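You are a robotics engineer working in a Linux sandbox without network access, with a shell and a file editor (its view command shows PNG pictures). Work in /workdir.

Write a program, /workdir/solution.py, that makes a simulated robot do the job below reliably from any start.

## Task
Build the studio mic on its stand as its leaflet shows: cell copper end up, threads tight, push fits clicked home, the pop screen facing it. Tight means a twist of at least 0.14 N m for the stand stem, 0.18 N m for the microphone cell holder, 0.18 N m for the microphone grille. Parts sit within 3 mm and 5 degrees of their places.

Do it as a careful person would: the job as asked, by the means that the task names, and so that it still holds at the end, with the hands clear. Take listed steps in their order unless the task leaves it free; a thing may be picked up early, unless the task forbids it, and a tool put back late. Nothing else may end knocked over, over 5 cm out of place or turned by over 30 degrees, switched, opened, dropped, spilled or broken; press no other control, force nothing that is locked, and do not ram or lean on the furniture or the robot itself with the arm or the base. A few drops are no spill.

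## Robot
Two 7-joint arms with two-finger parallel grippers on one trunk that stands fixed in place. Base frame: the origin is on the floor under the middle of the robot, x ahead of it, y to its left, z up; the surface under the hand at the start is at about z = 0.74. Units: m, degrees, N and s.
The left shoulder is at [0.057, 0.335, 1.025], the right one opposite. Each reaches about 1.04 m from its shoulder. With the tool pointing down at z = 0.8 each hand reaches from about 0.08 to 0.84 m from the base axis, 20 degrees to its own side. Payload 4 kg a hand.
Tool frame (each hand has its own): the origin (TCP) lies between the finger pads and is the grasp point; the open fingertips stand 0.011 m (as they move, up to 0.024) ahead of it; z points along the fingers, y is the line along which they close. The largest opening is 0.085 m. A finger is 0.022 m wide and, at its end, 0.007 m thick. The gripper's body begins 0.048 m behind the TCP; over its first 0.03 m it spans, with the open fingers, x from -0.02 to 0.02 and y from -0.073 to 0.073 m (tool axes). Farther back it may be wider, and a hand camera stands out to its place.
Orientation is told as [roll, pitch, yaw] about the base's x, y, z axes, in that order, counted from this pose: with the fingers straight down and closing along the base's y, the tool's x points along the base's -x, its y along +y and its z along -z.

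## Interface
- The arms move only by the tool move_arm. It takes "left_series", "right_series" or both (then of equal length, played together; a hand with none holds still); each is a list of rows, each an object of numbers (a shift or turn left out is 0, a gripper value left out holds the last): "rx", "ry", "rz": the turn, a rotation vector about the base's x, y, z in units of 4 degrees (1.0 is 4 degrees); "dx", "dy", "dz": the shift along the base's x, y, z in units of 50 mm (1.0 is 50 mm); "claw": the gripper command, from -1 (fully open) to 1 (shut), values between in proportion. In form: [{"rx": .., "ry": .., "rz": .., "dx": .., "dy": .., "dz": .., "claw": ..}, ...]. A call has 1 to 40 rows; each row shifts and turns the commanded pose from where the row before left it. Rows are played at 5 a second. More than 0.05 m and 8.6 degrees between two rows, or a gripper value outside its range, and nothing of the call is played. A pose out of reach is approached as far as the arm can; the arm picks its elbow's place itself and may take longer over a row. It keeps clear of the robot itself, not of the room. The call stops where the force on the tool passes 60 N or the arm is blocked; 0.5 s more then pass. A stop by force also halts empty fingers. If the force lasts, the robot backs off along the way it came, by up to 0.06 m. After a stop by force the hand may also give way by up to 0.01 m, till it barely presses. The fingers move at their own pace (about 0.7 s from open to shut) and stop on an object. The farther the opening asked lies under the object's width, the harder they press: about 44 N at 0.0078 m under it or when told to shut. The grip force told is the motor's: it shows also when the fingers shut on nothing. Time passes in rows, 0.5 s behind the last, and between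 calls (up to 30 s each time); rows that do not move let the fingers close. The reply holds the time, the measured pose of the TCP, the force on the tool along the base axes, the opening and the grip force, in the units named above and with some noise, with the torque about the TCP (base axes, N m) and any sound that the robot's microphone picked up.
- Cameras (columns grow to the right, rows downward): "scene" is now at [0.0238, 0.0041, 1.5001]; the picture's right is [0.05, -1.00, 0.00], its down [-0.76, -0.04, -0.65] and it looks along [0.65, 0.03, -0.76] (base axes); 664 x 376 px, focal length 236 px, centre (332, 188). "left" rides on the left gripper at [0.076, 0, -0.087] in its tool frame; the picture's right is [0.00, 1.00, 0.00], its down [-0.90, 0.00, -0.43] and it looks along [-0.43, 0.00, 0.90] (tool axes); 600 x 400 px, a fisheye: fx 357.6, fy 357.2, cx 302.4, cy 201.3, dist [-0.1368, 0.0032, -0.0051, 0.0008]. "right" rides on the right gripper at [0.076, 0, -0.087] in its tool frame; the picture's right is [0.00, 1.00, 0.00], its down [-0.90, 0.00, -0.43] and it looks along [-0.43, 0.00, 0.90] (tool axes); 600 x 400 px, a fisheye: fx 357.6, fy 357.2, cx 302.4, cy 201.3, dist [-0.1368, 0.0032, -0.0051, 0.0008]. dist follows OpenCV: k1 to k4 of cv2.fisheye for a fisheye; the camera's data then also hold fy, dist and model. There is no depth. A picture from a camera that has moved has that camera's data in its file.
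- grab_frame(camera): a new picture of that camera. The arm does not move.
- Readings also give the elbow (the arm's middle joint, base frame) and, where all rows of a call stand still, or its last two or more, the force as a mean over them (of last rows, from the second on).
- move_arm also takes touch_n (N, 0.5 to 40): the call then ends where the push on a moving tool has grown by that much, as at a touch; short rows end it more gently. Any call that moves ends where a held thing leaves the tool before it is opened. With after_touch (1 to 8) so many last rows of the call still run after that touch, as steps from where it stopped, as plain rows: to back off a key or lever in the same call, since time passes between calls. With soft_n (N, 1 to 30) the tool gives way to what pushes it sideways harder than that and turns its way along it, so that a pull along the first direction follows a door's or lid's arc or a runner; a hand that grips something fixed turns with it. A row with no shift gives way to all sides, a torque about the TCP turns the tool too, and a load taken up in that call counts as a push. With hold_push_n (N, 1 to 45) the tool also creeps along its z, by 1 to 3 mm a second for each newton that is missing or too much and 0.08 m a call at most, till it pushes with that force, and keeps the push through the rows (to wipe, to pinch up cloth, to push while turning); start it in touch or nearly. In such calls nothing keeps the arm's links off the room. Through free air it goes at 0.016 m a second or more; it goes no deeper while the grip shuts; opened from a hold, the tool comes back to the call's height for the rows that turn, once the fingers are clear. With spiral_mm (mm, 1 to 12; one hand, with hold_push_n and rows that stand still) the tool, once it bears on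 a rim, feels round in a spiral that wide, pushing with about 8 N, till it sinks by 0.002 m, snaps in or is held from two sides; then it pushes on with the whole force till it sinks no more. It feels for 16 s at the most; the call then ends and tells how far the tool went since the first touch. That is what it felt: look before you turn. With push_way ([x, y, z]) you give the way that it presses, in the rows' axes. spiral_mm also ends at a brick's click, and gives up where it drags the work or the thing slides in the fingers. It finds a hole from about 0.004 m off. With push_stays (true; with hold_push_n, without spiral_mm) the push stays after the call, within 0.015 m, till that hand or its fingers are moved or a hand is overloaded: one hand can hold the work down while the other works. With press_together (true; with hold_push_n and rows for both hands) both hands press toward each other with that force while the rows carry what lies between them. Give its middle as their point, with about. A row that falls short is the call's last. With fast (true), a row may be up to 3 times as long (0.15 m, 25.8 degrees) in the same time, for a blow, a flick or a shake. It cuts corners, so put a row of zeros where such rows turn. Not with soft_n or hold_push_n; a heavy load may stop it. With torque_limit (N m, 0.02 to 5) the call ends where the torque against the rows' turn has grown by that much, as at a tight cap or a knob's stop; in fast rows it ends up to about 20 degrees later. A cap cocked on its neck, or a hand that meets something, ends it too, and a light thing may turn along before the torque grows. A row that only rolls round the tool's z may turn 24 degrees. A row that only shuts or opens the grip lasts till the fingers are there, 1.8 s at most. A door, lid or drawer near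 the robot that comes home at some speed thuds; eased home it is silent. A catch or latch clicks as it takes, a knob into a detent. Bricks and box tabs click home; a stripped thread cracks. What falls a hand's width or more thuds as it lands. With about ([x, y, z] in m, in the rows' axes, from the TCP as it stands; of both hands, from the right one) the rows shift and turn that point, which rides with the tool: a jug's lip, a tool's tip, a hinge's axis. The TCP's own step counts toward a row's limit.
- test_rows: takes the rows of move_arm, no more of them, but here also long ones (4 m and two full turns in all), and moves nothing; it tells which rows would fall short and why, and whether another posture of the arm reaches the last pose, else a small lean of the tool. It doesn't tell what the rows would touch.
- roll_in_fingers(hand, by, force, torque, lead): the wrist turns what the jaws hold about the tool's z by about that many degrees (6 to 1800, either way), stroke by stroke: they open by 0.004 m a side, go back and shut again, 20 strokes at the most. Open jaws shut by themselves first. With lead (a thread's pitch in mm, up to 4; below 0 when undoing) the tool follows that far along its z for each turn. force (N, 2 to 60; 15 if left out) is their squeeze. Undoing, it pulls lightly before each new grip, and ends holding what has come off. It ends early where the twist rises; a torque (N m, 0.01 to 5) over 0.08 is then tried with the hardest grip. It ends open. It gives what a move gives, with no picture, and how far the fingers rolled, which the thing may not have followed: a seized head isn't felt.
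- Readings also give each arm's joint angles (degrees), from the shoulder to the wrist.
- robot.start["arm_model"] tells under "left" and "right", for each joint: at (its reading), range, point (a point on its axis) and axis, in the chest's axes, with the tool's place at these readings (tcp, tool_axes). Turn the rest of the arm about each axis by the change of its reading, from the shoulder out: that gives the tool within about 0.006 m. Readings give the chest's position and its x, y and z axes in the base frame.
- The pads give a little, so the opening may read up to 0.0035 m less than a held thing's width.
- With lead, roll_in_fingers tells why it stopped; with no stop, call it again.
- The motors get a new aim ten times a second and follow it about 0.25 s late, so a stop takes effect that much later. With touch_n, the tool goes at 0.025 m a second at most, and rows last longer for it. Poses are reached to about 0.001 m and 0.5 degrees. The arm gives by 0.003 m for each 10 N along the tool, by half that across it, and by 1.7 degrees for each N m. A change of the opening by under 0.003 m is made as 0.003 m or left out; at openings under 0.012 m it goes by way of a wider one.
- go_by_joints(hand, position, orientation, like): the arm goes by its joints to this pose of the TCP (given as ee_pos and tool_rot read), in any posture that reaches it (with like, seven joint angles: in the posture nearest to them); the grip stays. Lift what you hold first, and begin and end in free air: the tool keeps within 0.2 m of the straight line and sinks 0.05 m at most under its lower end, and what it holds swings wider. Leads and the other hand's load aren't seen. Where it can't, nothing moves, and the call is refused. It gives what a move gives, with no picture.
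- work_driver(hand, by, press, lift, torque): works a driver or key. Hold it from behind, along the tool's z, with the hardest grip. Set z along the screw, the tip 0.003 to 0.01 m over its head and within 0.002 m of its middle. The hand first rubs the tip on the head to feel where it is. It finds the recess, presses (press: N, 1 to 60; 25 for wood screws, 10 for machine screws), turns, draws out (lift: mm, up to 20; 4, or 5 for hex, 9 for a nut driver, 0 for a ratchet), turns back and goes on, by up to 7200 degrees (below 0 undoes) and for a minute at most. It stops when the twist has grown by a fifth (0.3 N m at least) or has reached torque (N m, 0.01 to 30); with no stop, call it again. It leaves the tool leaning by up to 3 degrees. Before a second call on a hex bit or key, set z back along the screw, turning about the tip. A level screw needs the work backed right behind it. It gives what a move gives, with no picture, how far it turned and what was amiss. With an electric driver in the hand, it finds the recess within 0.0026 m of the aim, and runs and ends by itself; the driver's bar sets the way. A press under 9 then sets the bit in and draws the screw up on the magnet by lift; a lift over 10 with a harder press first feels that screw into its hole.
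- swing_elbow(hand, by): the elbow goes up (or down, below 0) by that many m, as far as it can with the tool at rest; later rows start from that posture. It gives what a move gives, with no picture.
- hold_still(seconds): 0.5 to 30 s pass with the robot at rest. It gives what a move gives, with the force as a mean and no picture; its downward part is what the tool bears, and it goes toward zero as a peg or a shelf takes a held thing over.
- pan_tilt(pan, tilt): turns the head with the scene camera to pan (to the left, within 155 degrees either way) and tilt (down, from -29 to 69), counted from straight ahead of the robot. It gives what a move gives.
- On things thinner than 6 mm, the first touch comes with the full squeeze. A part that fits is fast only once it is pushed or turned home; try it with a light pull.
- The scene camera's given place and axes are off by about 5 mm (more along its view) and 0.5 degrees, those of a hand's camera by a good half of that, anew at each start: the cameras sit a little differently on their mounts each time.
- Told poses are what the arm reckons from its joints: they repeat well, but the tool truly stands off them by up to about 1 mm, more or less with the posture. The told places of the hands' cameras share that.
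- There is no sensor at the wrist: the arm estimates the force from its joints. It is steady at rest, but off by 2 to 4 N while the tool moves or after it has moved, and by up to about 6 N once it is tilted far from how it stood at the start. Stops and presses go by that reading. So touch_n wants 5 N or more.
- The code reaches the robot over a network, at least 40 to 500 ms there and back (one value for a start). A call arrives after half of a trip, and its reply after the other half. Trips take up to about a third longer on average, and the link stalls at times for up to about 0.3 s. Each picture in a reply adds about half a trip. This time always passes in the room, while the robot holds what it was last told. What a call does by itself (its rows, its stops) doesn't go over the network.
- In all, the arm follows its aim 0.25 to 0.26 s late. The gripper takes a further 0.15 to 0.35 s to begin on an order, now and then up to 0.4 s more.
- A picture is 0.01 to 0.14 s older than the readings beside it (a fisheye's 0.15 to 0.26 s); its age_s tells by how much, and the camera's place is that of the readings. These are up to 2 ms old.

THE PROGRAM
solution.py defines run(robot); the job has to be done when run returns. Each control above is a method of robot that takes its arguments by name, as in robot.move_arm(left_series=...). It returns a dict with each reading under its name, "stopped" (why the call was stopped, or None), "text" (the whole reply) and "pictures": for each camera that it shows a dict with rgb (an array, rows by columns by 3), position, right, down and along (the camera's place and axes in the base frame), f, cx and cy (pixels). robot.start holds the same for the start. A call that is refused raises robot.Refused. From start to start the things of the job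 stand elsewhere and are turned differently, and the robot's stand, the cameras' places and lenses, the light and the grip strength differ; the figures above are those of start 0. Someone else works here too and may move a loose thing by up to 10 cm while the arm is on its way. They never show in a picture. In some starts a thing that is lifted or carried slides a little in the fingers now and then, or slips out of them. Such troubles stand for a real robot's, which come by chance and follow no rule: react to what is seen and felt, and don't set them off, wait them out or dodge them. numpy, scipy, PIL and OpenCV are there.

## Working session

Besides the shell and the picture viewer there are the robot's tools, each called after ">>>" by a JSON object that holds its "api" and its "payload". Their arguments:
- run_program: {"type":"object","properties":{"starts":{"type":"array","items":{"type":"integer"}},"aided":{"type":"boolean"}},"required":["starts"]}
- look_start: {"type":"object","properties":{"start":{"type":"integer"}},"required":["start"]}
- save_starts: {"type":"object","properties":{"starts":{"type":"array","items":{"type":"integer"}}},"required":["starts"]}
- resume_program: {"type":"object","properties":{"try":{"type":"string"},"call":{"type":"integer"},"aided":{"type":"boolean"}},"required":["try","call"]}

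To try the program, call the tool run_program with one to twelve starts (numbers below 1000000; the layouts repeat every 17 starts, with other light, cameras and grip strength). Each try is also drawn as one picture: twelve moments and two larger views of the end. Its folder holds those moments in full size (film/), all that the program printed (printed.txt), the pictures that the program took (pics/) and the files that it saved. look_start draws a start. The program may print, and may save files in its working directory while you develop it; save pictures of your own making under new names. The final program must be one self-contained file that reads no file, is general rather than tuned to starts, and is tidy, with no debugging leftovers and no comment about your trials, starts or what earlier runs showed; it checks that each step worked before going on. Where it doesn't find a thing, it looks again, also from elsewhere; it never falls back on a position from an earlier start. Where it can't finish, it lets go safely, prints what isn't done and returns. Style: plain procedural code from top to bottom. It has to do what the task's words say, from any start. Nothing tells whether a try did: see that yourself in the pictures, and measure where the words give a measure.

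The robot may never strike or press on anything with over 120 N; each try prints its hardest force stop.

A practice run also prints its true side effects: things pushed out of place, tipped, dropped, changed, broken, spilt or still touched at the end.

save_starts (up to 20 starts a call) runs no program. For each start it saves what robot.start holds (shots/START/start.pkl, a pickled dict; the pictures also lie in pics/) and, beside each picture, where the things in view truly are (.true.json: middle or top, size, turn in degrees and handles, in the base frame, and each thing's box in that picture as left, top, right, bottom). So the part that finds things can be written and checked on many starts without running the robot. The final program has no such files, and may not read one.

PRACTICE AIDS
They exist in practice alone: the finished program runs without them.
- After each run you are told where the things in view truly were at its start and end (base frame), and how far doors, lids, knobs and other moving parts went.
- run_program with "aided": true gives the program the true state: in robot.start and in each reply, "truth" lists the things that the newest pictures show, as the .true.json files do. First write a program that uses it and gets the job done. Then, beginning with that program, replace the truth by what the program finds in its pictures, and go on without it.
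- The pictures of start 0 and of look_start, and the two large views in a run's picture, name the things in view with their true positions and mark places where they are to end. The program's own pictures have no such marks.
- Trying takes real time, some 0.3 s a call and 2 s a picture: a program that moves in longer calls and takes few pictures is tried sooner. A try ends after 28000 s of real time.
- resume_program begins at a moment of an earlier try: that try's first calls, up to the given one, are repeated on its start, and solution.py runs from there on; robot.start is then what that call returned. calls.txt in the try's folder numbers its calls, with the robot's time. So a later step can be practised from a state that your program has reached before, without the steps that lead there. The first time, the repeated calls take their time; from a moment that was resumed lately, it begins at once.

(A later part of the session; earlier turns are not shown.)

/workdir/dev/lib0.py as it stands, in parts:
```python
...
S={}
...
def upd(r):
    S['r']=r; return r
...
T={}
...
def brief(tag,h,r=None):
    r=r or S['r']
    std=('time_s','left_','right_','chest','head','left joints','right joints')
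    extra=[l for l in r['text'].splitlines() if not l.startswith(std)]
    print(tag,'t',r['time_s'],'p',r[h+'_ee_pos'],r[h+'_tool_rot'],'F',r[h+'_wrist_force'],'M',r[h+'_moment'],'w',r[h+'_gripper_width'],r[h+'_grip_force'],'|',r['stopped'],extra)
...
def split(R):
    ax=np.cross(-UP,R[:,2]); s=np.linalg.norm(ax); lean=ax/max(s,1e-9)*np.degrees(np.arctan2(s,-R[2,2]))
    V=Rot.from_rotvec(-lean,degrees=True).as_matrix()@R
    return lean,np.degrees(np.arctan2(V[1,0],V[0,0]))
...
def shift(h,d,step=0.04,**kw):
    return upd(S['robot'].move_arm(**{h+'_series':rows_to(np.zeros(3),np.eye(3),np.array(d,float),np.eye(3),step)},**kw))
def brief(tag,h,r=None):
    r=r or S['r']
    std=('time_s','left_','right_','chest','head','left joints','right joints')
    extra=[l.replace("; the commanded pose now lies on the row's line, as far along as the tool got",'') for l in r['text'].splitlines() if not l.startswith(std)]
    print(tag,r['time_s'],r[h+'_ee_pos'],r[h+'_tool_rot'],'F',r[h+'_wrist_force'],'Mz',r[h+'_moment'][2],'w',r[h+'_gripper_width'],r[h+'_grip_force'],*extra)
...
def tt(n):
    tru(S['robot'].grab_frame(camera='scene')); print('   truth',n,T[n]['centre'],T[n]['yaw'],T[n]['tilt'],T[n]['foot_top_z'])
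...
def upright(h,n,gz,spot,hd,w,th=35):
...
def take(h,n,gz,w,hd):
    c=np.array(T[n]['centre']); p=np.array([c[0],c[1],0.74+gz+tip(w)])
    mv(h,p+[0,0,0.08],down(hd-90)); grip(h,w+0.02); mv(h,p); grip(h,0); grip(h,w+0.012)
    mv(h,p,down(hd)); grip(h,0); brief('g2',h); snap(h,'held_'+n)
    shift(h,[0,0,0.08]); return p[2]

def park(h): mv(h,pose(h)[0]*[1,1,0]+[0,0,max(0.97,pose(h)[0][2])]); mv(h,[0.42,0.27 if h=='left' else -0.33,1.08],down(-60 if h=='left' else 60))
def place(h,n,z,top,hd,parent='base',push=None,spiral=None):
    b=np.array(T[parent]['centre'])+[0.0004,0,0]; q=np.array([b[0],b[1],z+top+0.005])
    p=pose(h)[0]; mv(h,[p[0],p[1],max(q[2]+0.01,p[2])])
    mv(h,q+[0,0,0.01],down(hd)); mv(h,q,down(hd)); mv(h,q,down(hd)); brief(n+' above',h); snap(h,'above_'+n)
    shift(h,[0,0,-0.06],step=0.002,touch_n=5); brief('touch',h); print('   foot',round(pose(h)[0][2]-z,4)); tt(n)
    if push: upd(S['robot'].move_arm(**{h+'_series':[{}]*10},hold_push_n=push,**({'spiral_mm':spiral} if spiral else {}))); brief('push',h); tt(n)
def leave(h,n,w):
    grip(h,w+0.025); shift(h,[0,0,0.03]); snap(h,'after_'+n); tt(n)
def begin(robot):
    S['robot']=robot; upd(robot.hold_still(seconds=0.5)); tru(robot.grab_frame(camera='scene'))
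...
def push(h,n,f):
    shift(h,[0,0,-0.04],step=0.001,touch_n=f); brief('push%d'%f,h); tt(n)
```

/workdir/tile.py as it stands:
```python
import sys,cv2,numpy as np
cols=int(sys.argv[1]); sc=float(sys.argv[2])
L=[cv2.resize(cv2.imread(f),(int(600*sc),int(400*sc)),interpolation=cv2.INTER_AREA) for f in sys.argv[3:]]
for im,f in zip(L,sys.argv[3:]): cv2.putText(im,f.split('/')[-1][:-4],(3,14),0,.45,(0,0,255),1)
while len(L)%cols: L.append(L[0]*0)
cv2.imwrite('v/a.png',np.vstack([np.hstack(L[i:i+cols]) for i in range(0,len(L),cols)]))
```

```bash
cd /workdir; ls; ls dev runs; cat dev/lib0.py; cat dev/e8.py; cat dev/log.py
```

```text
dev
pics
runs
shots
solution.py
start0
tile.py
tr.py
v
dev:
e1.py
e2.py
e3.py
e4.py
e5.py
e6.py
e7.py
e8.py
geo.py
lib0.py
log.py
vis0.py

runs:
002_start0
003_start9
004_start0
004_start9
006_start9
007_start9
008_start9
009_start9
010_start9
011_start9
012_start9
013_start9
014_start9
015_start9
016_start9
017_start9
import numpy as np, cv2, pickle, time
from scipy.spatial.transform import Rotation as Rot
R0=np.diag([-1.,1.,-1.])
S={}
def rpy(r): return Rot.from_euler('xyz',r,degrees=True).as_matrix()@R0
def to_rpy(R): return Rot.from_matrix(R@R0).as_euler('xyz',degrees=True)
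def upd(r):
    S['r']=r; return r
def pose(h):
    r=S['r']; return np.array(r[h+'_ee_pos']),rpy(r[h+'_tool_rot'])
def rows_to(p0,R0_,p1,R1,step=0.04,ang=8.0,claw=None):
    d=np.array(p1)-p0; rv=Rot.from_matrix(R1@R0_.T).as_rotvec(degrees=True)
    n=int(max(1,np.ceil(np.linalg.norm(d)/step),np.ceil(np.linalg.norm(rv)/ang)))
    row=dict(dx=d[0]/n/.05,dy=d[1]/n/.05,dz=d[2]/n/.05,rx=rv[0]/n/4,ry=rv[1]/n/4,rz=rv[2]/n/4)
    row={k:float(v) for k,v in row.items()}
    if claw is not None: row['claw']=claw
    return [dict(row) for _ in range(n)]
def go(h,p,R=None,step=0.04,claw=None,**kw):
    p0,Rc=pose(h)
    rows=rows_to(p0,Rc,p,Rc if R is None else R,step,claw=claw)
    for i in range(0,len(rows),40):
        r=upd(S['robot'].move_arm(**{h+'_series':rows[i:i+40]},**kw))
        if r['stopped']: print('stopped',r['stopped']); break
    return r
def snap(cam,name):
    r=S['robot'].grab_frame(camera=cam)
    p=r['pictures'][cam]
    cv2.imwrite(name+'.png',p['rgb'][:,:,::-1])
    pickle.dump((p,{k:v for k,v in r.items() if k!='pictures'}),open(name+'.pkl','wb'))
    return p
def look_pose(cam,target,yaw=0):
    d=np.array(target,float)-cam; d/=np.linalg.norm(d)
    right=np.array([-np.sin(np.radians(yaw)),np.cos(np.radians(yaw)),0]); right-=d*(right@d); right/=np.linalg.norm(right)
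    down=np.cross(d,right)
    C=np.array([[0,1,0],[-.9026,0,-.4305],[-.4305,0,.9026]]).T
    R=np.array([right,down,d]).T@C.T
    return cam-R@np.array([.076,0,-.087]),R
T={}
def tru(r):
    for x in r.get('truth') or []: T[x['name'].split()[-1]]=x
def brief(tag,h,r=None):
    r=r or S['r']
    std=('time_s','left_','right_','chest','head','left joints','right joints')
    extra=[l for l in r['text'].splitlines() if not l.startswith(std)]
    print(tag,'t',r['time_s'],'p',r[h+'_ee_pos'],r[h+'_tool_rot'],'F',r[h+'_wrist_force'],'M',r[h+'_moment'],'w',r[h+'_gripper_width'],r[h+'_grip_force'],'|',r['stopped'],extra)
def claw(w): return float(np.clip(1-2*w/0.085,-1,1))
def grip(h,w): return upd(S['robot'].move_arm(**{h+'_series':[{'claw':claw(w)}]}))
def rel(h,d,**kw):
    p,R=pose(h); return go(h,p+d,R,**kw)
SH={'left':np.array([.06,.33,1.025]),'right':np.array([.06,-.33,1.025])}
UP=np.array([0,0,1.])
def wrap(a): return (a+180)%360-180
def rotz(a): return Rot.from_euler('z',a,degrees=True).as_matrix()
def split(R):
    ax=np.cross(-UP,R[:,2]); s=np.linalg.norm(ax); lean=ax/max(s,1e-9)*np.degrees(np.arctan2(s,-R[2,2]))
    V=Rot.from_rotvec(-lean,degrees=True).as_matrix()@R
    return lean,np.degrees(np.arctan2(V[1,0],V[0,0]))
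def join(lean,head): return Rot.from_rotvec(lean,degrees=True).as_matrix()@rotz(head)@np.diag([1.,-1,-1])
def down(head): return join(np.zeros(3),head)
def az(h,p): d=p-SH[h]; return np.degrees(np.arctan2(d[1],d[0]))
def mv(h,p,R=None,step=0.04,**kw):
    p=np.array(p,float); p0,Ra=pose(h); R=Ra if R is None else R
    l0,h0=split(Ra); l1,h1=split(R)
    j7=S['r'][h+'_joint angles'][6]*(1 if h=='right' else -1)
    h0=az(h,p0)+j7+wrap(h0-az(h,p0)-j7); h1=az(h,p)+wrap(h1-az(h,p))
    if abs(wrap(h1-h0))<3: h1=h0+wrap(h1-h0)
    n=int(np.ceil(max(.01,np.linalg.norm(p-p0)/step,(abs(h1-h0)+np.linalg.norm(l1-l0))/8.3)))
    rows=[]
    for i in range(n):
        f=(i+1)/n; Rb=join(l0+(l1-l0)*f,h0+(h1-h0)*f)
        rows+=rows_to(p0,Ra,p0+(p-p0)/n,Rb,1,20); Ra=Rb
    for i in range(0,n,40):
        r=upd(S['robot'].move_arm(**{h+'_series':rows[i:i+40]},**kw))
        if r['stopped']: break
    return r
def shift(h,d,step=0.04,**kw):
    return upd(S['robot'].move_arm(**{h+'_series':rows_to(np.zeros(3),np.eye(3),np.array(d,float),np.eye(3),step)},**kw))
def brief(tag,h,r=None):
    r=r or S['r']
    std=('time_s','left_','right_','chest','head','left joints','right joints')
    extra=[l.replace("; the commanded pose now lies on the row's line, as far along as the tool got",'') for l in r['text'].splitlines() if not l.startswith(std)]
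    print(tag,r['time_s'],r[h+'_ee_pos'],r[h+'_tool_rot'],'F',r[h+'_wrist_force'],'Mz',r[h+'_moment'][2],'w',r[h+'_gripper_width'],r[h+'_grip_force'],*extra)
def jt(h): print('   q',np.round(S['r'][h+'_joint angles']).astype(int),S['r'][h+'_elbow'])
def tip(w): return 0.0235-0.0125*(max(w-0.02,0)/0.065)**2.2
def tt(n):
    tru(S['robot'].grab_frame(camera='scene')); print('   truth',n,T[n]['centre'],T[n]['yaw'],T[n]['tilt'],T[n]['foot_top_z'])
def unit(v): return v/np.linalg.norm(v)
def ik(h,p,R,sw=0):
    s=1 if h=='right' else -1; w=p-R[:,2]*0.3096-SH[h]; d=np.linalg.norm(w); L1,L2=.4208,.3143
    if d>L1+L2-.002: return None,None
    e=w/d; a=(L1*L1-L2*L2+d*d)/2/d; top=unit(UP-e*e[2]); side=np.cross(top,e)*s
    E=e*a+np.sqrt(L1*L1-a*a)*(top*np.cos(np.radians(sw))+side*np.sin(np.radians(sw)))
    u=E/L1; f=(w-E)/L2; n=unit(np.cross(u,f))
    A=Rot.from_matrix(np.c_[np.cross(n,u),n,u]).as_euler('ZYZ',degrees=True)
    B=Rot.from_matrix(np.c_[np.cross(n,f),n,f].T@R@rotz(180)).as_euler('ZYZ',degrees=True)
    return np.array([s*A[0],A[1],-s*A[2],np.degrees(np.arccos(u@f)),-s*B[0],B[1],-s*B[2]]),E+SH[h]
def swivel(h):
    p,R=pose(h); s=1 if h=='right' else -1; e=unit(p-R[:,2]*0.3096-SH[h]); top=unit(UP-e*e[2]); side=np.cross(top,e)*s
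    E=np.array(S['r'][h+'_elbow'])-SH[h]; return np.degrees(np.arctan2(E@side,E@top))
def jt(h): print('   q',np.round(S['r'][h+'_joint angles']).astype(int),'elbow y',S['r'][h+'_elbow'][1],'sw %.0f'%swivel(h))
def upright(h,n,gz,spot,hd,w,th=35):
    c=np.array(T[n]['centre']); yw=T[n]['yaw']+(S.get('flip',90) if n=='sleeve' else 0); a=rotz(yw)[:,0]; L=T[n]['size'][2]
    g=c+a*(gz-L/2); k=tip(w)-0.008
    R=join(np.cross(UP,a)*th,yw); p=g-R[:,2]*k
    mv(h,p+[0,0,0.12],R); grip(h,w+0.025)
    mv(h,p,R); grip(h,0); brief('grip',h); snap(h,'inhand_'+n)
    shift(h,[0,0,0.1])
    spot=np.array(spot); u=rotz(hd)[:,0]
    R2=join(-np.cross(UP,u)*(90-th),hd); p2=spot+[0,0,gz]-R2[:,2]*k
    
    p0,Ra=pose(h); l0,h0=split(Ra); l1,h1=split(R2); h0=az(h,p0)+wrap(h0-az(h,p0))
    for f in np.linspace(.125,1,8): mv(h,p0+(p2+[0,0,.1]-p0)*f,join(l0+(l1-l0)*f,h0+(h1-h0)*f))
    jt(h)
    mv(h,p2+[0,0,0.008],R2); shift(h,[0,0,-0.014],step=0.002,touch_n=5); brief('put',h)
    grip(h,w+0.03); shift(h,[0,0,0.1]); tt(n)
def take(h,n,gz,w,hd):
    c=np.array(T[n]['centre']); p=np.array([c[0],c[1],0.74+gz+tip(w)])
    mv(h,p+[0,0,0.08],down(hd-90)); grip(h,w+0.02); mv(h,p); grip(h,0); grip(h,w+0.012)
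    mv(h,p,down(hd)); grip(h,0); brief('g2',h); snap(h,'held_'+n)
    shift(h,[0,0,0.08]); return p[2]

def park(h): mv(h,pose(h)[0]*[1,1,0]+[0,0,max(0.97,pose(h)[0][2])]); mv(h,[0.42,0.27 if h=='left' else -0.33,1.08],down(-60 if h=='left' else 60))
def place(h,n,z,top,hd,parent='base',push=None,spiral=None):
    b=np.array(T[parent]['centre'])+[0.0004,0,0]; q=np.array([b[0],b[1],z+top+0.005])
    p=pose(h)[0]; mv(h,[p[0],p[1],max(q[2]+0.01,p[2])])
    mv(h,q+[0,0,0.01],down(hd)); mv(h,q,down(hd)); mv(h,q,down(hd)); brief(n+' above',h); snap(h,'above_'+n)
    shift(h,[0,0,-0.06],step=0.002,touch_n=5); brief('touch',h); print('   foot',round(pose(h)[0][2]-z,4)); tt(n)
    if push: upd(S['robot'].move_arm(**{h+'_series':[{}]*10},hold_push_n=push,**({'spiral_mm':spiral} if spiral else {}))); brief('push',h); tt(n)
def leave(h,n,w):
    grip(h,w+0.025); shift(h,[0,0,0.03]); snap(h,'after_'+n); tt(n)
def begin(robot):
    S['robot']=robot; upd(robot.hold_still(seconds=0.5)); tru(robot.grab_frame(camera='scene'))
def pull(h,n):
    shift(h,[0,0,0.009],step=0.0007,touch_n=6); brief('pull',h); tt(n)
def yaws():
    tru(S['robot'].grab_frame(camera='scene')); print([(n[:4],T[n]['yaw'],T[n]['foot_top_z'][0]) for n in ('grille','preamplifier','sleeve','holder','stem','base')])
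def push(h,n,f):
    shift(h,[0,0,-0.04],step=0.001,touch_n=f); brief('push%d'%f,h); tt(n)
def run(robot):
    begin(robot); h='right'; S['flip']=90
    c=np.array(T['sleeve']['centre'])
    for k,yw in enumerate((-7,173)):
        a=rotz(yw)[:,0]; R=join(np.cross(UP,a)*35,yw); mv(h,c+[0,0,.13],R); mv(h,c+a*.03+[0,0,.05],R); robot.hold_still(seconds=.5); snap(h,'end%d'%k); shift(h,[0,0,.08])
    upright(h,'sleeve',0.045,[0.33,-0.14,0.74],-60,0.042)
    z=take(h,'sleeve',0.040,0.042,60); place(h,'sleeve',z,0.135,30); push(h,'sleeve',20)
    leave(h,'sleeve',0.042)
    shift(h,[0,0,.03]); park(h); h='left'
    z=take(h,'preamplifier',0.014,0.033,-20); place(h,'preamplifier',z,0.142,-30)
    for f in (15,25,32,38,45):
        upd(robot.move_arm(left_series=[{}]*10,hold_push_n=f,soft_n=2)); brief('press%d'%f,h)
    tt('preamplifier')
    upd(robot.hold_still(seconds=1)); brief('still',h)
    shift(h,[0,0,0.002]); brief('up2',h)
    shift(h,[0,0,0.002]); brief('up2',h)

class Logged:
    def __init__(s,r):
        s._r=r; s.start=r.start; s.Refused=r.Refused; s._f=open('log.txt','w'); s._n=0; s._all=[]
    def __getattr__(s,name):
        def f(**kw):
            try: r=getattr(s._r,name)(**kw)
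            except s._r.Refused as e:
                s._f.write('REFUSED %s %s\n'%(name,e)); s._f.flush(); raise
            s._n+=1
            hs=[h for h in('left','right') if h+'_series' in kw or kw.get('hand')==h]
            std=('time_s','left_','right_','chest','head','left joints','right joints')
            extra=' / '.join(l.split('; the commanded')[0] for l in r['text'].splitlines() if not l.startswith(std))
            o='%d %s %s %s'%(s._n,r.get('time_s',''),name,' '.join('%s=%s'%(k,len(v) if k.endswith('series') else np.round(v,3).tolist() if not isinstance(v,(str,bool)) else v) for k,v in kw.items()))
            for h in hs:
                if h+'_ee_pos' in r: o+=' p%s r%s q%s ey%.2f F%s Mz%s w%s'%(r[h+'_ee_pos'],r[h+'_tool_rot'],np.round(r[h+'_joint angles']).astype(int).tolist(),r[h+'_elbow'][1],r[h+'_wrist_force'],r[h+'_moment'][2],r[h+'_gripper_width'])
            s._f.write(o.replace(', ',',').replace('_series','')+(' | '+extra if name!='grab_frame' else '')+'\n'); s._f.flush()
            import pickle
            with open('all.pkl','ab') as g: pickle.dump((s._n,name,kw,{k:v for k,v in r.items() if k!='pictures'},{c:{k:v for k,v in p.items() if k!='rgb'} for c,p in r['pictures'].items()}),g)
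            for c,p in r['pictures'].items(): cv2.imwrite('c%04d.png'%s._n,p['rgb'][:,:,::-1],[cv2.IMWRITE_PNG_COMPRESSION,1])
            return r
        return f
_run=run
def run(robot): _run(Logged(robot))
```

>>> {"api": "resume_program", "payload": {"try": "015_start9", "call": 154, "aided": true}}

```text
start 9: the program ran to its end; ended at 651 s after 81 calls; force stops 0; side effects: mc preamp is still touched; picture: runs/018_start9/film.png
truly, at the start (base frame, m): microphone stand base middle [0.633, -0.026, 0.755], turned -1.0 degrees; brass spacer middle [0.46, 0.22, 0.744], turned 22.0 degrees; orange rubber damper middle [0.498, -0.276, 0.744], turned -159.0 degrees; copper-topped cell middle [0.491, 0.274, 0.765], turned 49.0 degrees; red trim ring middle [0.399, 0.209, 0.744], turned 169.0 degrees; yellow foam liner middle [0.46, -0.105, 0.754], turned -75.0 degrees; stand stem middle [0.487, 0.151, 0.753], turned 92.0 degrees; microphone cell holder middle [0.513, 0.028, 0.761], turned 121.0 degrees; blue microphone sleeve middle [0.411, 0.004, 0.761], turned -97.0 degrees; microphone preamplifier middle [0.592, 0.194, 0.759], turned -7.0 degrees; microphone capsule middle [0.661, -0.262, 0.751], turned -111.0 degrees; microphone grille middle [0.681, -0.132, 0.763], turned -80.0 degrees; pop screen middle [0.707, 0.227, 0.855], turned -94.0 degrees
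truly, at the end (base frame, m): 
grip 542.8 [0.431, 0.0018, 0.7731] [0.2, -34.8, 172.9] F [0.9, 0.0, 1.0] Mz -0.12 w 0.0422 36.3
   q [  94   45   33  108   24   67 -138] elbow y -0.0301 sw 22
put 559.4 [0.3245, -0.1297, 0.794] [-0.4, 54.7, 119.6] F [-0.4, -0.6, 1.6] Mz 0.3 w 0.0422 36.7 stopped in row 6 (right hand): the force on the tool changed by as much as was asked
   truth sleeve [0.411, 0.004, 0.761] -97.0 90 [0.74, 0.782]
g2 577.4 [0.4104, 0.0037, 0.8023] [0.3, 0.1, -119.8] F [-1.2, 0.7, 2.3] Mz 0.03 w 0.0 29.7
sleeve above 585.0 [0.6325, -0.0262, 0.942] [0.1, 0.1, -149.8] F [-1.7, -0.8, 1.2] Mz -0.04 w 0.0 29.7
touch 591.8 [0.6334, -0.0255, 0.8946] [-0.3, 0.3, -149.8] F [0.2, -1.0, 1.5] Mz 0.08 w 0.0 26.9 stopped in row 27 (right hand): the force on the tool changed by as much as was asked
   foot 0.0923
   truth sleeve [0.411, 0.004, 0.761] -97.0 90 [0.74, 0.782]
push20 596.6 [0.6335, -0.0255, 0.8945] [-0.3, 0.4, -149.8] F [-1.6, -0.8, 3.4] Mz 0.07 w 0.0 26.9 stopped in row 18 (right hand): the force on the tool changed by as much as was asked
   truth sleeve [0.411, 0.004, 0.761] -97.0 90 [0.74, 0.782]
   truth sleeve [0.411, 0.004, 0.761] -97.0 90 [0.74, 0.782]
g2 621.1 [0.5923, 0.1941, 0.7769] [0.0, 0.0, 160.1] F [0.1, 0.3, -1.2] Mz -0.01 w 0.0327 36.7
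preamplifier above 628.0 [0.6332, -0.0257, 0.923] [0.2, -0.4, 149.8] F [-0.1, 0.3, -1.1] Mz 0.04 w 0.0323 37.4
touch 631.1 [0.6331, -0.0265, 0.9131] [0.2, -0.4, 149.8] F [-0.6, 0.7, 0.1] Mz -0.12 w 0.0323 36.9 stopped in row 8 (left hand): the force on the tool changed by as much as was asked
   foot 0.136
   truth preamplifier [0.592, 0.194, 0.759] -7.0 0 [0.74, 0.778]
press15 634.4 [0.6335, -0.0267, 0.9128] [0.5, -0.2, 149.7] F [0.2, 1.6, 14.0] Mz -0.04 w 0.0323 37.2
press25 637.4 [0.6332, -0.0262, 0.9127] [0.8, 0.6, 149.6] F [-0.9, 0.9, 24.8] Mz -0.19 w 0.0323 36.9
press32 640.2 [0.6334, -0.0271, 0.9123] [0.5, 1.1, 149.5] F [-1.1, 1.9, 31.1] Mz -0.12 w 0.0323 36.5
press38 643.1 [0.6338, -0.0279, 0.9065] [-0.2, 0.6, 149.5] F [-0.4, 1.9, 37.8] Mz -0.21 w 0.0323 37.3
press45 645.9 [0.6334, -0.0272, 0.9063] [0.0, 1.6, 150.0] F [-0.2, 1.5, 44.3] Mz -0.04 w 0.0323 36.7
   truth preamplifier [0.592, 0.194, 0.759] -7.0 0 [0.74, 0.778]
still 648.3 [0.6334, -0.0273, 0.9063] [0.0, 1.6, 150.0] F [-0.3, 1.6, 44.9] Mz -0.01 w 0.0323 36.7
up2 649.3 [0.6335, -0.0273, 0.9063] [0.0, 1.6, 150.0] F [-0.3, 1.4, 43.0] Mz -0.06 w 0.0323 36.7
up2 650.4 [0.6335, -0.0273, 0.9063] [0.0, 1.6, 150.0] F [0.4, 1.1, 40.4] Mz -0.05 w 0.0323 36.9
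```

View /workdir/runs/018_start9/film.png

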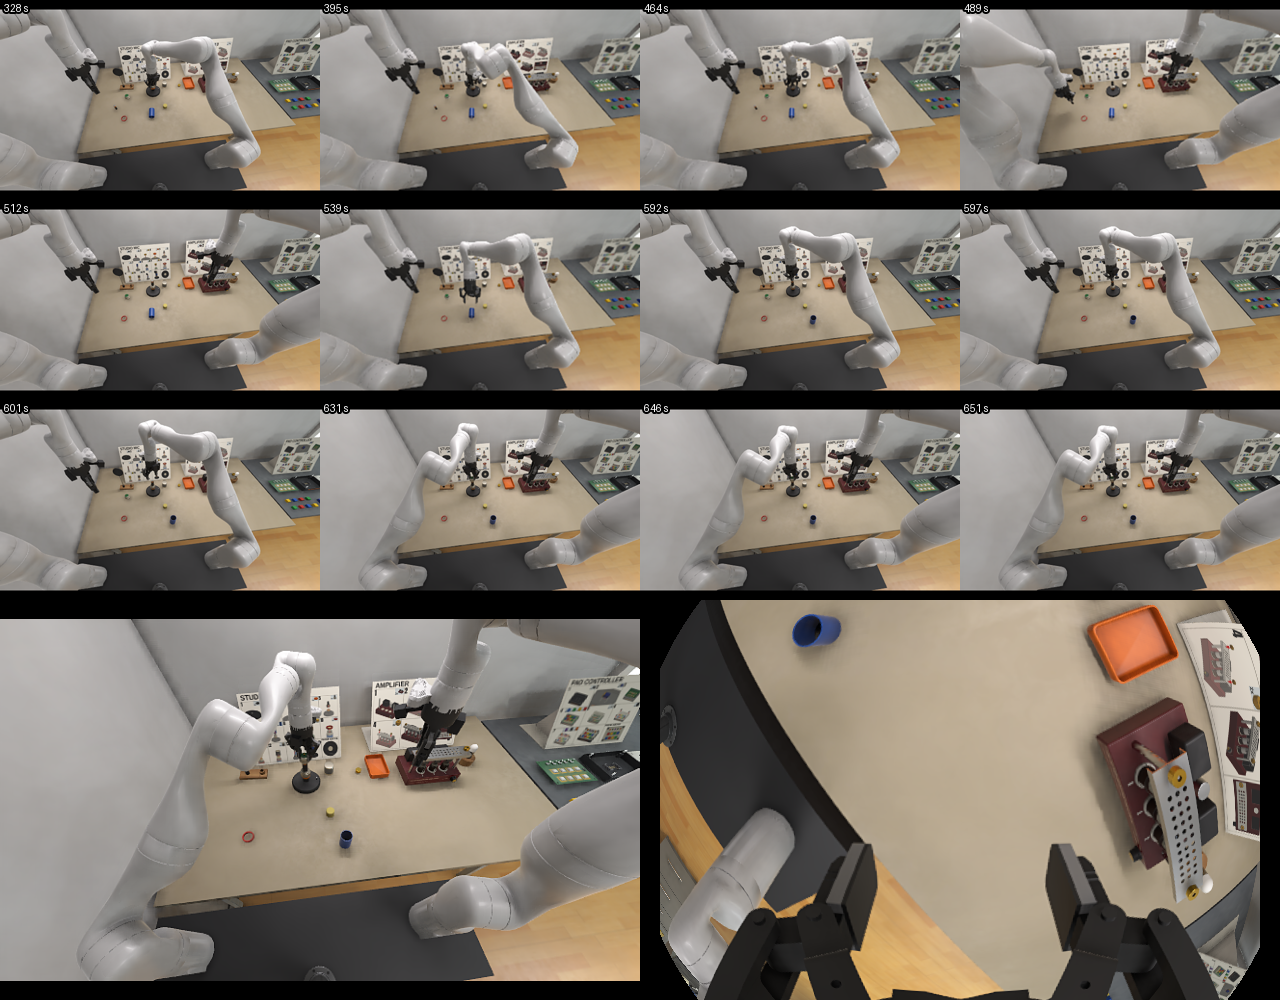

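```bash
cd /workdir; ls runs/018_start9; cat runs/018_start9/printed.txt | head -30; python tile.py 2 1.3 runs/018_start9/end0.png runs/018_start9/end1.png runs/018_start9/above_sleeve.png runs/018_start9/above_preamplifier.png
```

```text
above_preamplifier.pkl
above_preamplifier.png
above_sleeve.pkl
above_sleeve.png
after_sleeve.pkl
after_sleeve.png
all.pkl
c0002.png
c0006.png
c0011.png
c0017.png
c0031.png
c0039.png
c0045.png
c0047.png
c0049.png
c0052.png
c0053.png
c0064.png
c0070.png
c0072.png
c0078.png
calls.txt
end0.pkl
end0.png
end1.pkl
end1.png
film
film.png
held_preamplifier.pkl
held_preamplifier.png
held_sleeve.pkl
held_sleeve.png
inhand_sleeve.pkl
inhand_sleeve.png
log.txt
pics
printed.txt
solution.py
grip 542.8 [0.431, 0.0018, 0.7731] [0.2, -34.8, 172.9] F [0.9, 0.0, 1.0] Mz -0.12 w 0.0422 36.3
   q [  94   45   33  108   24   67 -138] elbow y -0.0301 sw 22
put 559.4 [0.3245, -0.1297, 0.794] [-0.4, 54.7, 119.6] F [-0.4, -0.6, 1.6] Mz 0.3 w 0.0422 36.7 stopped in row 6 (right hand): the force on the tool changed by as much as was asked
   truth sleeve [0.411, 0.004, 0.761] -97.0 90 [0.74, 0.782]
g2 577.4 [0.4104, 0.0037, 0.8023] [0.3, 0.1, -119.8] F [-1.2, 0.7, 2.3] Mz 0.03 w 0.0 29.7
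sleeve above 585.0 [0.6325, -0.0262, 0.942] [0.1, 0.1, -149.8] F [-1.7, -0.8, 1.2] Mz -0.04 w 0.0 29.7
touch 591.8 [0.6334, -0.0255, 0.8946] [-0.3, 0.3, -149.8] F [0.2, -1.0, 1.5] Mz 0.08 w 0.0 26.9 stopped in row 27 (right hand): the force on the tool changed by as much as was asked
   foot 0.0923
   truth sleeve [0.411, 0.004, 0.761] -97.0 90 [0.74, 0.782]
push20 596.6 [0.6335, -0.0255, 0.8945] [-0.3, 0.4, -149.8] F [-1.6, -0.8, 3.4] Mz 0.07 w 0.0 26.9 stopped in row 18 (right hand): the force on the tool changed by as much as was asked
   truth sleeve [0.411, 0.004, 0.761] -97.0 90 [0.74, 0.782]
   truth sleeve [0.411, 0.004, 0.761] -97.0 90 [0.74, 0.782]
g2 621.1 [0.5923, 0.1941, 0.7769] [0.0, 0.0, 160.1] F [0.1, 0.3, -1.2] Mz -0.01 w 0.0327 36.7
preamplifier above 628.0 [0.6332, -0.0257, 0.923] [0.2, -0.4, 149.8] F [-0.1, 0.3, -1.1] Mz 0.04 w 0.0323 37.4
touch 631.1 [0.6331, -0.0265, 0.9131] [0.2, -0.4, 149.8] F [-0.6, 0.7, 0.1] Mz -0.12 w 0.0323 36.9 stopped in row 8 (left hand): the force on the tool changed by as much as was asked
   foot 0.136
   truth preamplifier [0.592, 0.194, 0.759] -7.0 0 [0.74, 0.778]
press15 634.4 [0.6335, -0.0267, 0.9128] [0.5, -0.2, 149.7] F [0.2, 1.6, 14.0] Mz -0.04 w 0.0323 37.2
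press25 637.4 [0.6332, -0.0262, 0.9127] [0.8, 0.6, 149.6] F [-0.9, 0.9, 24.8] Mz -0.19 w 0.0323 36.9
press32 640.2 [0.6334, -0.0271, 0.9123] [0.5, 1.1, 149.5] F [-1.1, 1.9, 31.1] Mz -0.12 w 0.0323 36.5
press38 643.1 [0.6338, -0.0279, 0.9065] [-0.2, 0.6, 149.5] F [-0.4, 1.9, 37.8] Mz -0.21 w 0.0323 37.3
press45 645.9 [0.6334, -0.0272, 0.9063] [0.0, 1.6, 150.0] F [-0.2, 1.5, 44.3] Mz -0.04 w 0.0323 36.7
   truth preamplifier [0.592, 0.194, 0.759] -7.0 0 [0.74, 0.778]
still 648.3 [0.6334, -0.0273, 0.9063] [0.0, 1.6, 150.0] F [-0.3, 1.6, 44.9] Mz -0.01 w 0.0323 36.7
up2 649.3 [0.6335, -0.0273, 0.9063] [0.0, 1.6, 150.0] F [-0.3, 1.4, 43.0] Mz -0.06 w 0.0323 36.7
up2 650.4 [0.6335, -0.0273, 0.9063] [0.0, 1.6, 150.0] F [0.4, 1.1, 40.4] Mz -0.05 w 0.0323 36.9
```

```bash
cd /workdir; python -c "
import pickle
f=open('runs/018_start9/all.pkl','rb')
while 1:
    try: n,name,kw,r,p=pickle.load(f)
    except EOFError: break
    if name=='grab_frame': print(n,kw,[(x['name'].split()[-1],x['centre']) for x in r.get('truth') or []])
"
```

```text
2 {'camera': 'scene'} [('base', [0.632, -0.026, 0.755]), ('spacer', [0.632, -0.026, 0.784]), ('damper', [0.633, -0.026, 0.792]), ('cell', [0.632, -0.026, 0.846]), ('ring', [0.399, 0.209, 0.744]), ('liner', [0.46, -0.105, 0.754]), ('stem', [0.632, -0.026, 0.782]), ('holder', [0.632, -0.026, 0.826]), ('sleeve', [0.411, 0.004, 0.761]), ('preamplifier', [0.592, 0.194, 0.759]), ('capsule', [0.661, -0.262, 0.751]), ('grille', [0.681, -0.132, 0.763]), ('screen', [0.707, 0.227, 0.855]), ('guard', [0.595, -0.56, 0.881]), ('valve', [0.595, -0.51, 0.828]), ('valve', [0.595, -0.56, 0.828])]
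6 {'camera': 'right'} [('base', [0.632, -0.026, 0.755]), ('spacer', [0.632, -0.026, 0.784]), ('damper', [0.633, -0.026, 0.792]), ('cell', [0.632, -0.026, 0.846]), ('ring', [0.399, 0.209, 0.744]), ('liner', [0.46, -0.105, 0.754]), ('stem', [0.632, -0.026, 0.782]), ('holder', [0.632, -0.026, 0.826]), ('sleeve', [0.411, 0.004, 0.761]), ('preamplifier', [0.592, 0.194, 0.759]), ('capsule', [0.661, -0.262, 0.751]), ('grille', [0.681, -0.132, 0.763]), ('screen', [0.707, 0.227, 0.855]), ('board', [0.705, 0.202, 0.754]), ('leaflet', [0.856, 0.008, 0.873]), ('tray', [0.677, -0.35, 0.754])]
11 {'camera': 'right'} [('base', [0.632, -0.026, 0.755]), ('spacer', [0.632, -0.026, 0.784]), ('damper', [0.633, -0.026, 0.792]), ('cell', [0.632, -0.026, 0.846]), ('ring', [0.399, 0.209, 0.744]), ('liner', [0.46, -0.105, 0.754]), ('stem', [0.632, -0.026, 0.782]), ('holder', [0.632, -0.026, 0.826]), ('sleeve', [0.411, 0.004, 0.761]), ('preamplifier', [0.592, 0.194, 0.759]), ('capsule', [0.661, -0.262, 0.751]), ('grille', [0.681, -0.132, 0.763]), ('screen', [0.707, 0.227, 0.855]), ('board', [0.705, 0.202, 0.754])]
17 {'camera': 'right'} [('base', [0.632, -0.026, 0.755]), ('spacer', [0.632, -0.026, 0.784]), ('damper', [0.633, -0.026, 0.792]), ('cell', [0.632, -0.026, 0.846]), ('ring', [0.399, 0.209, 0.744]), ('liner', [0.46, -0.105, 0.754]), ('stem', [0.632, -0.026, 0.782]), ('holder', [0.632, -0.026, 0.826]), ('sleeve', [0.411, 0.004, 0.761]), ('preamplifier', [0.592, 0.194, 0.759]), ('capsule', [0.661, -0.262, 0.751]), ('grille', [0.681, -0.132, 0.763]), ('screen', [0.707, 0.227, 0.855]), ('board', [0.705, 0.202, 0.754]), ('leaflet', [0.856, 0.008, 0.873]), ('tray', [0.677, -0.35, 0.754])]
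31 {'camera': 'scene'} []
39 {'camera': 'right'} []
45 {'camera': 'right'} []
47 {'camera': 'scene'} []
49 {'camera': 'scene'} []
52 {'camera': 'right'} []
53 {'camera': 'scene'} []
64 {'camera': 'left'} []
70 {'camera': 'left'} []
72 {'camera': 'scene'} []
78 {'camera': 'scene'} []
```

View /workdir/v/a.png

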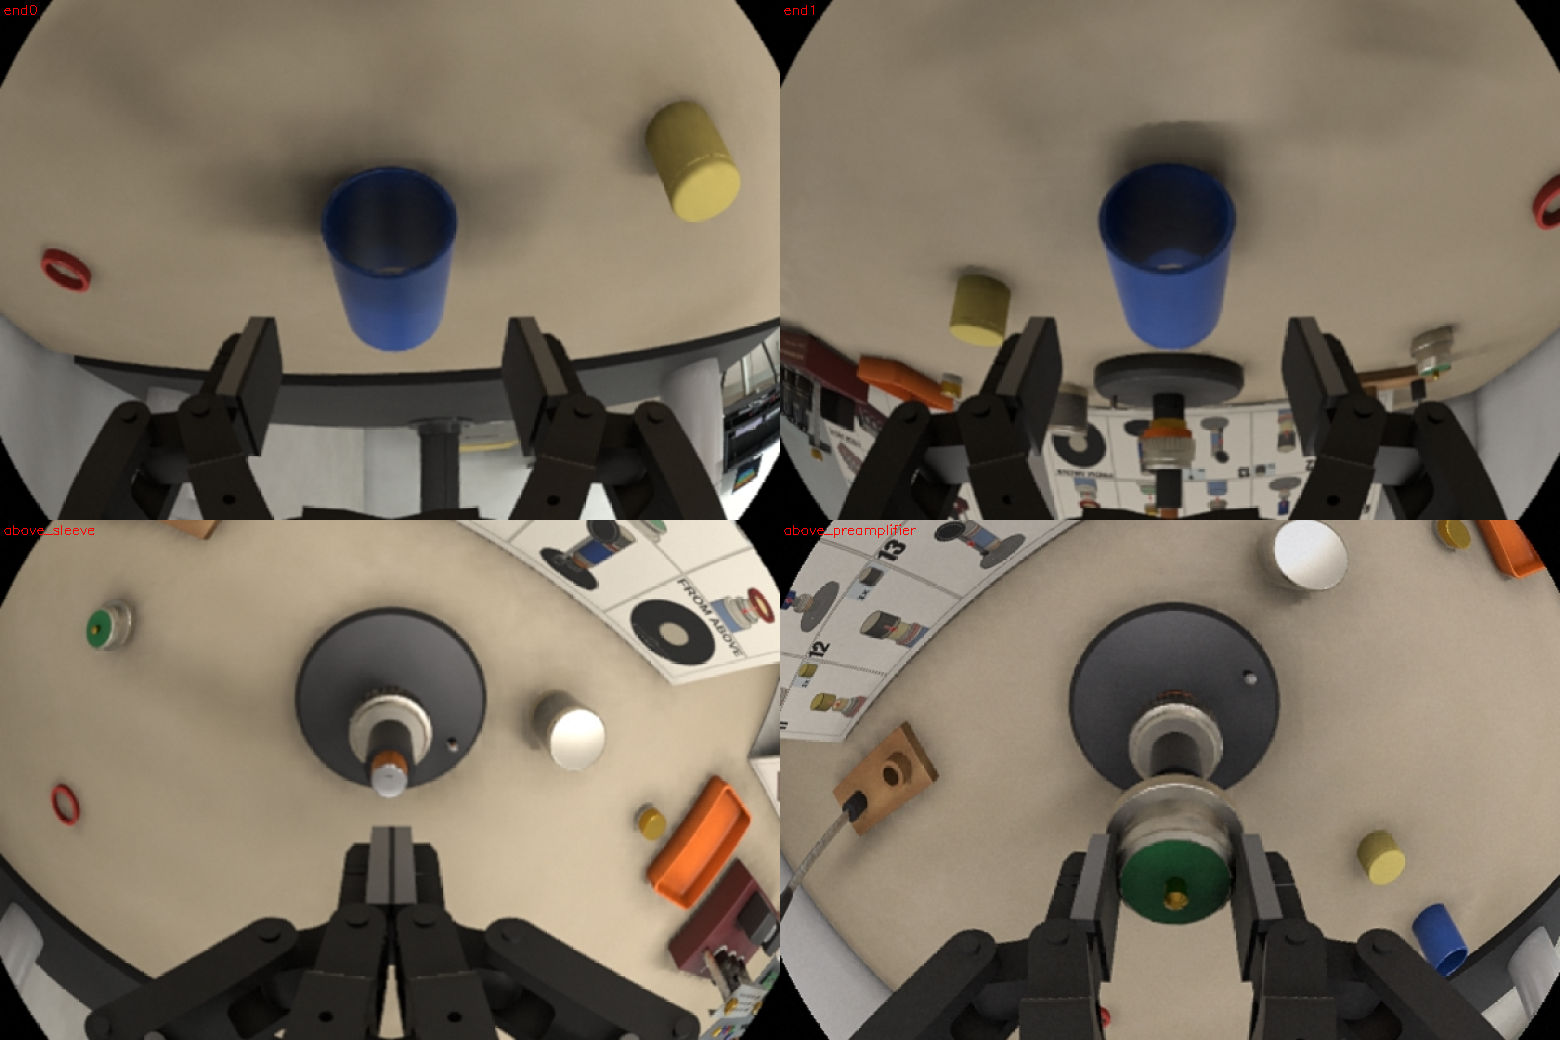

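```bash
cd /workdir; cat > dev/e8.py <<'E'
def run(robot):
    begin(robot); h='right'; S['flip']=90
    upright(h,'sleeve',0.045,[0.33,-0.14,0.74],-60,0.042)
    T['sleeve']['centre']=[0.33,-0.14,0.773]
    z=take(h,'sleeve',0.040,0.042,60); place(h,'sleeve',z,0.135,30); push(h,'sleeve',20)
    leave(h,'sleeve',0.042)
    shift(h,[0,0,.03]); park(h); h='left'
    z=take(h,'preamplifier',0.012,0.033,-20); place(h,'preamplifier',z,0.150,-30)
    for f in (15,25,32,38,45):
        upd(robot.move_arm(left_series=[{}]*10,hold_push_n=f,soft_n=2)); brief('press%d'%f,h)
    tt('preamplifier')
    upd(robot.move_arm(left_series=[{}]*10,hold_push_n=2,soft_n=2)); brief('relax',h)
    shift(h,[0,0,0.002]); brief('up2',h)
    shift(h,[0,0,0.002]); brief('up2',h)
    shift(h,[0,0,0.002]); brief('up2',h)
    shift(h,[0,0,0.002]); brief('up2',h)
E
cat dev/lib0.py dev/e8.py dev/log.py > solution.py
```

```text
(no output)
```

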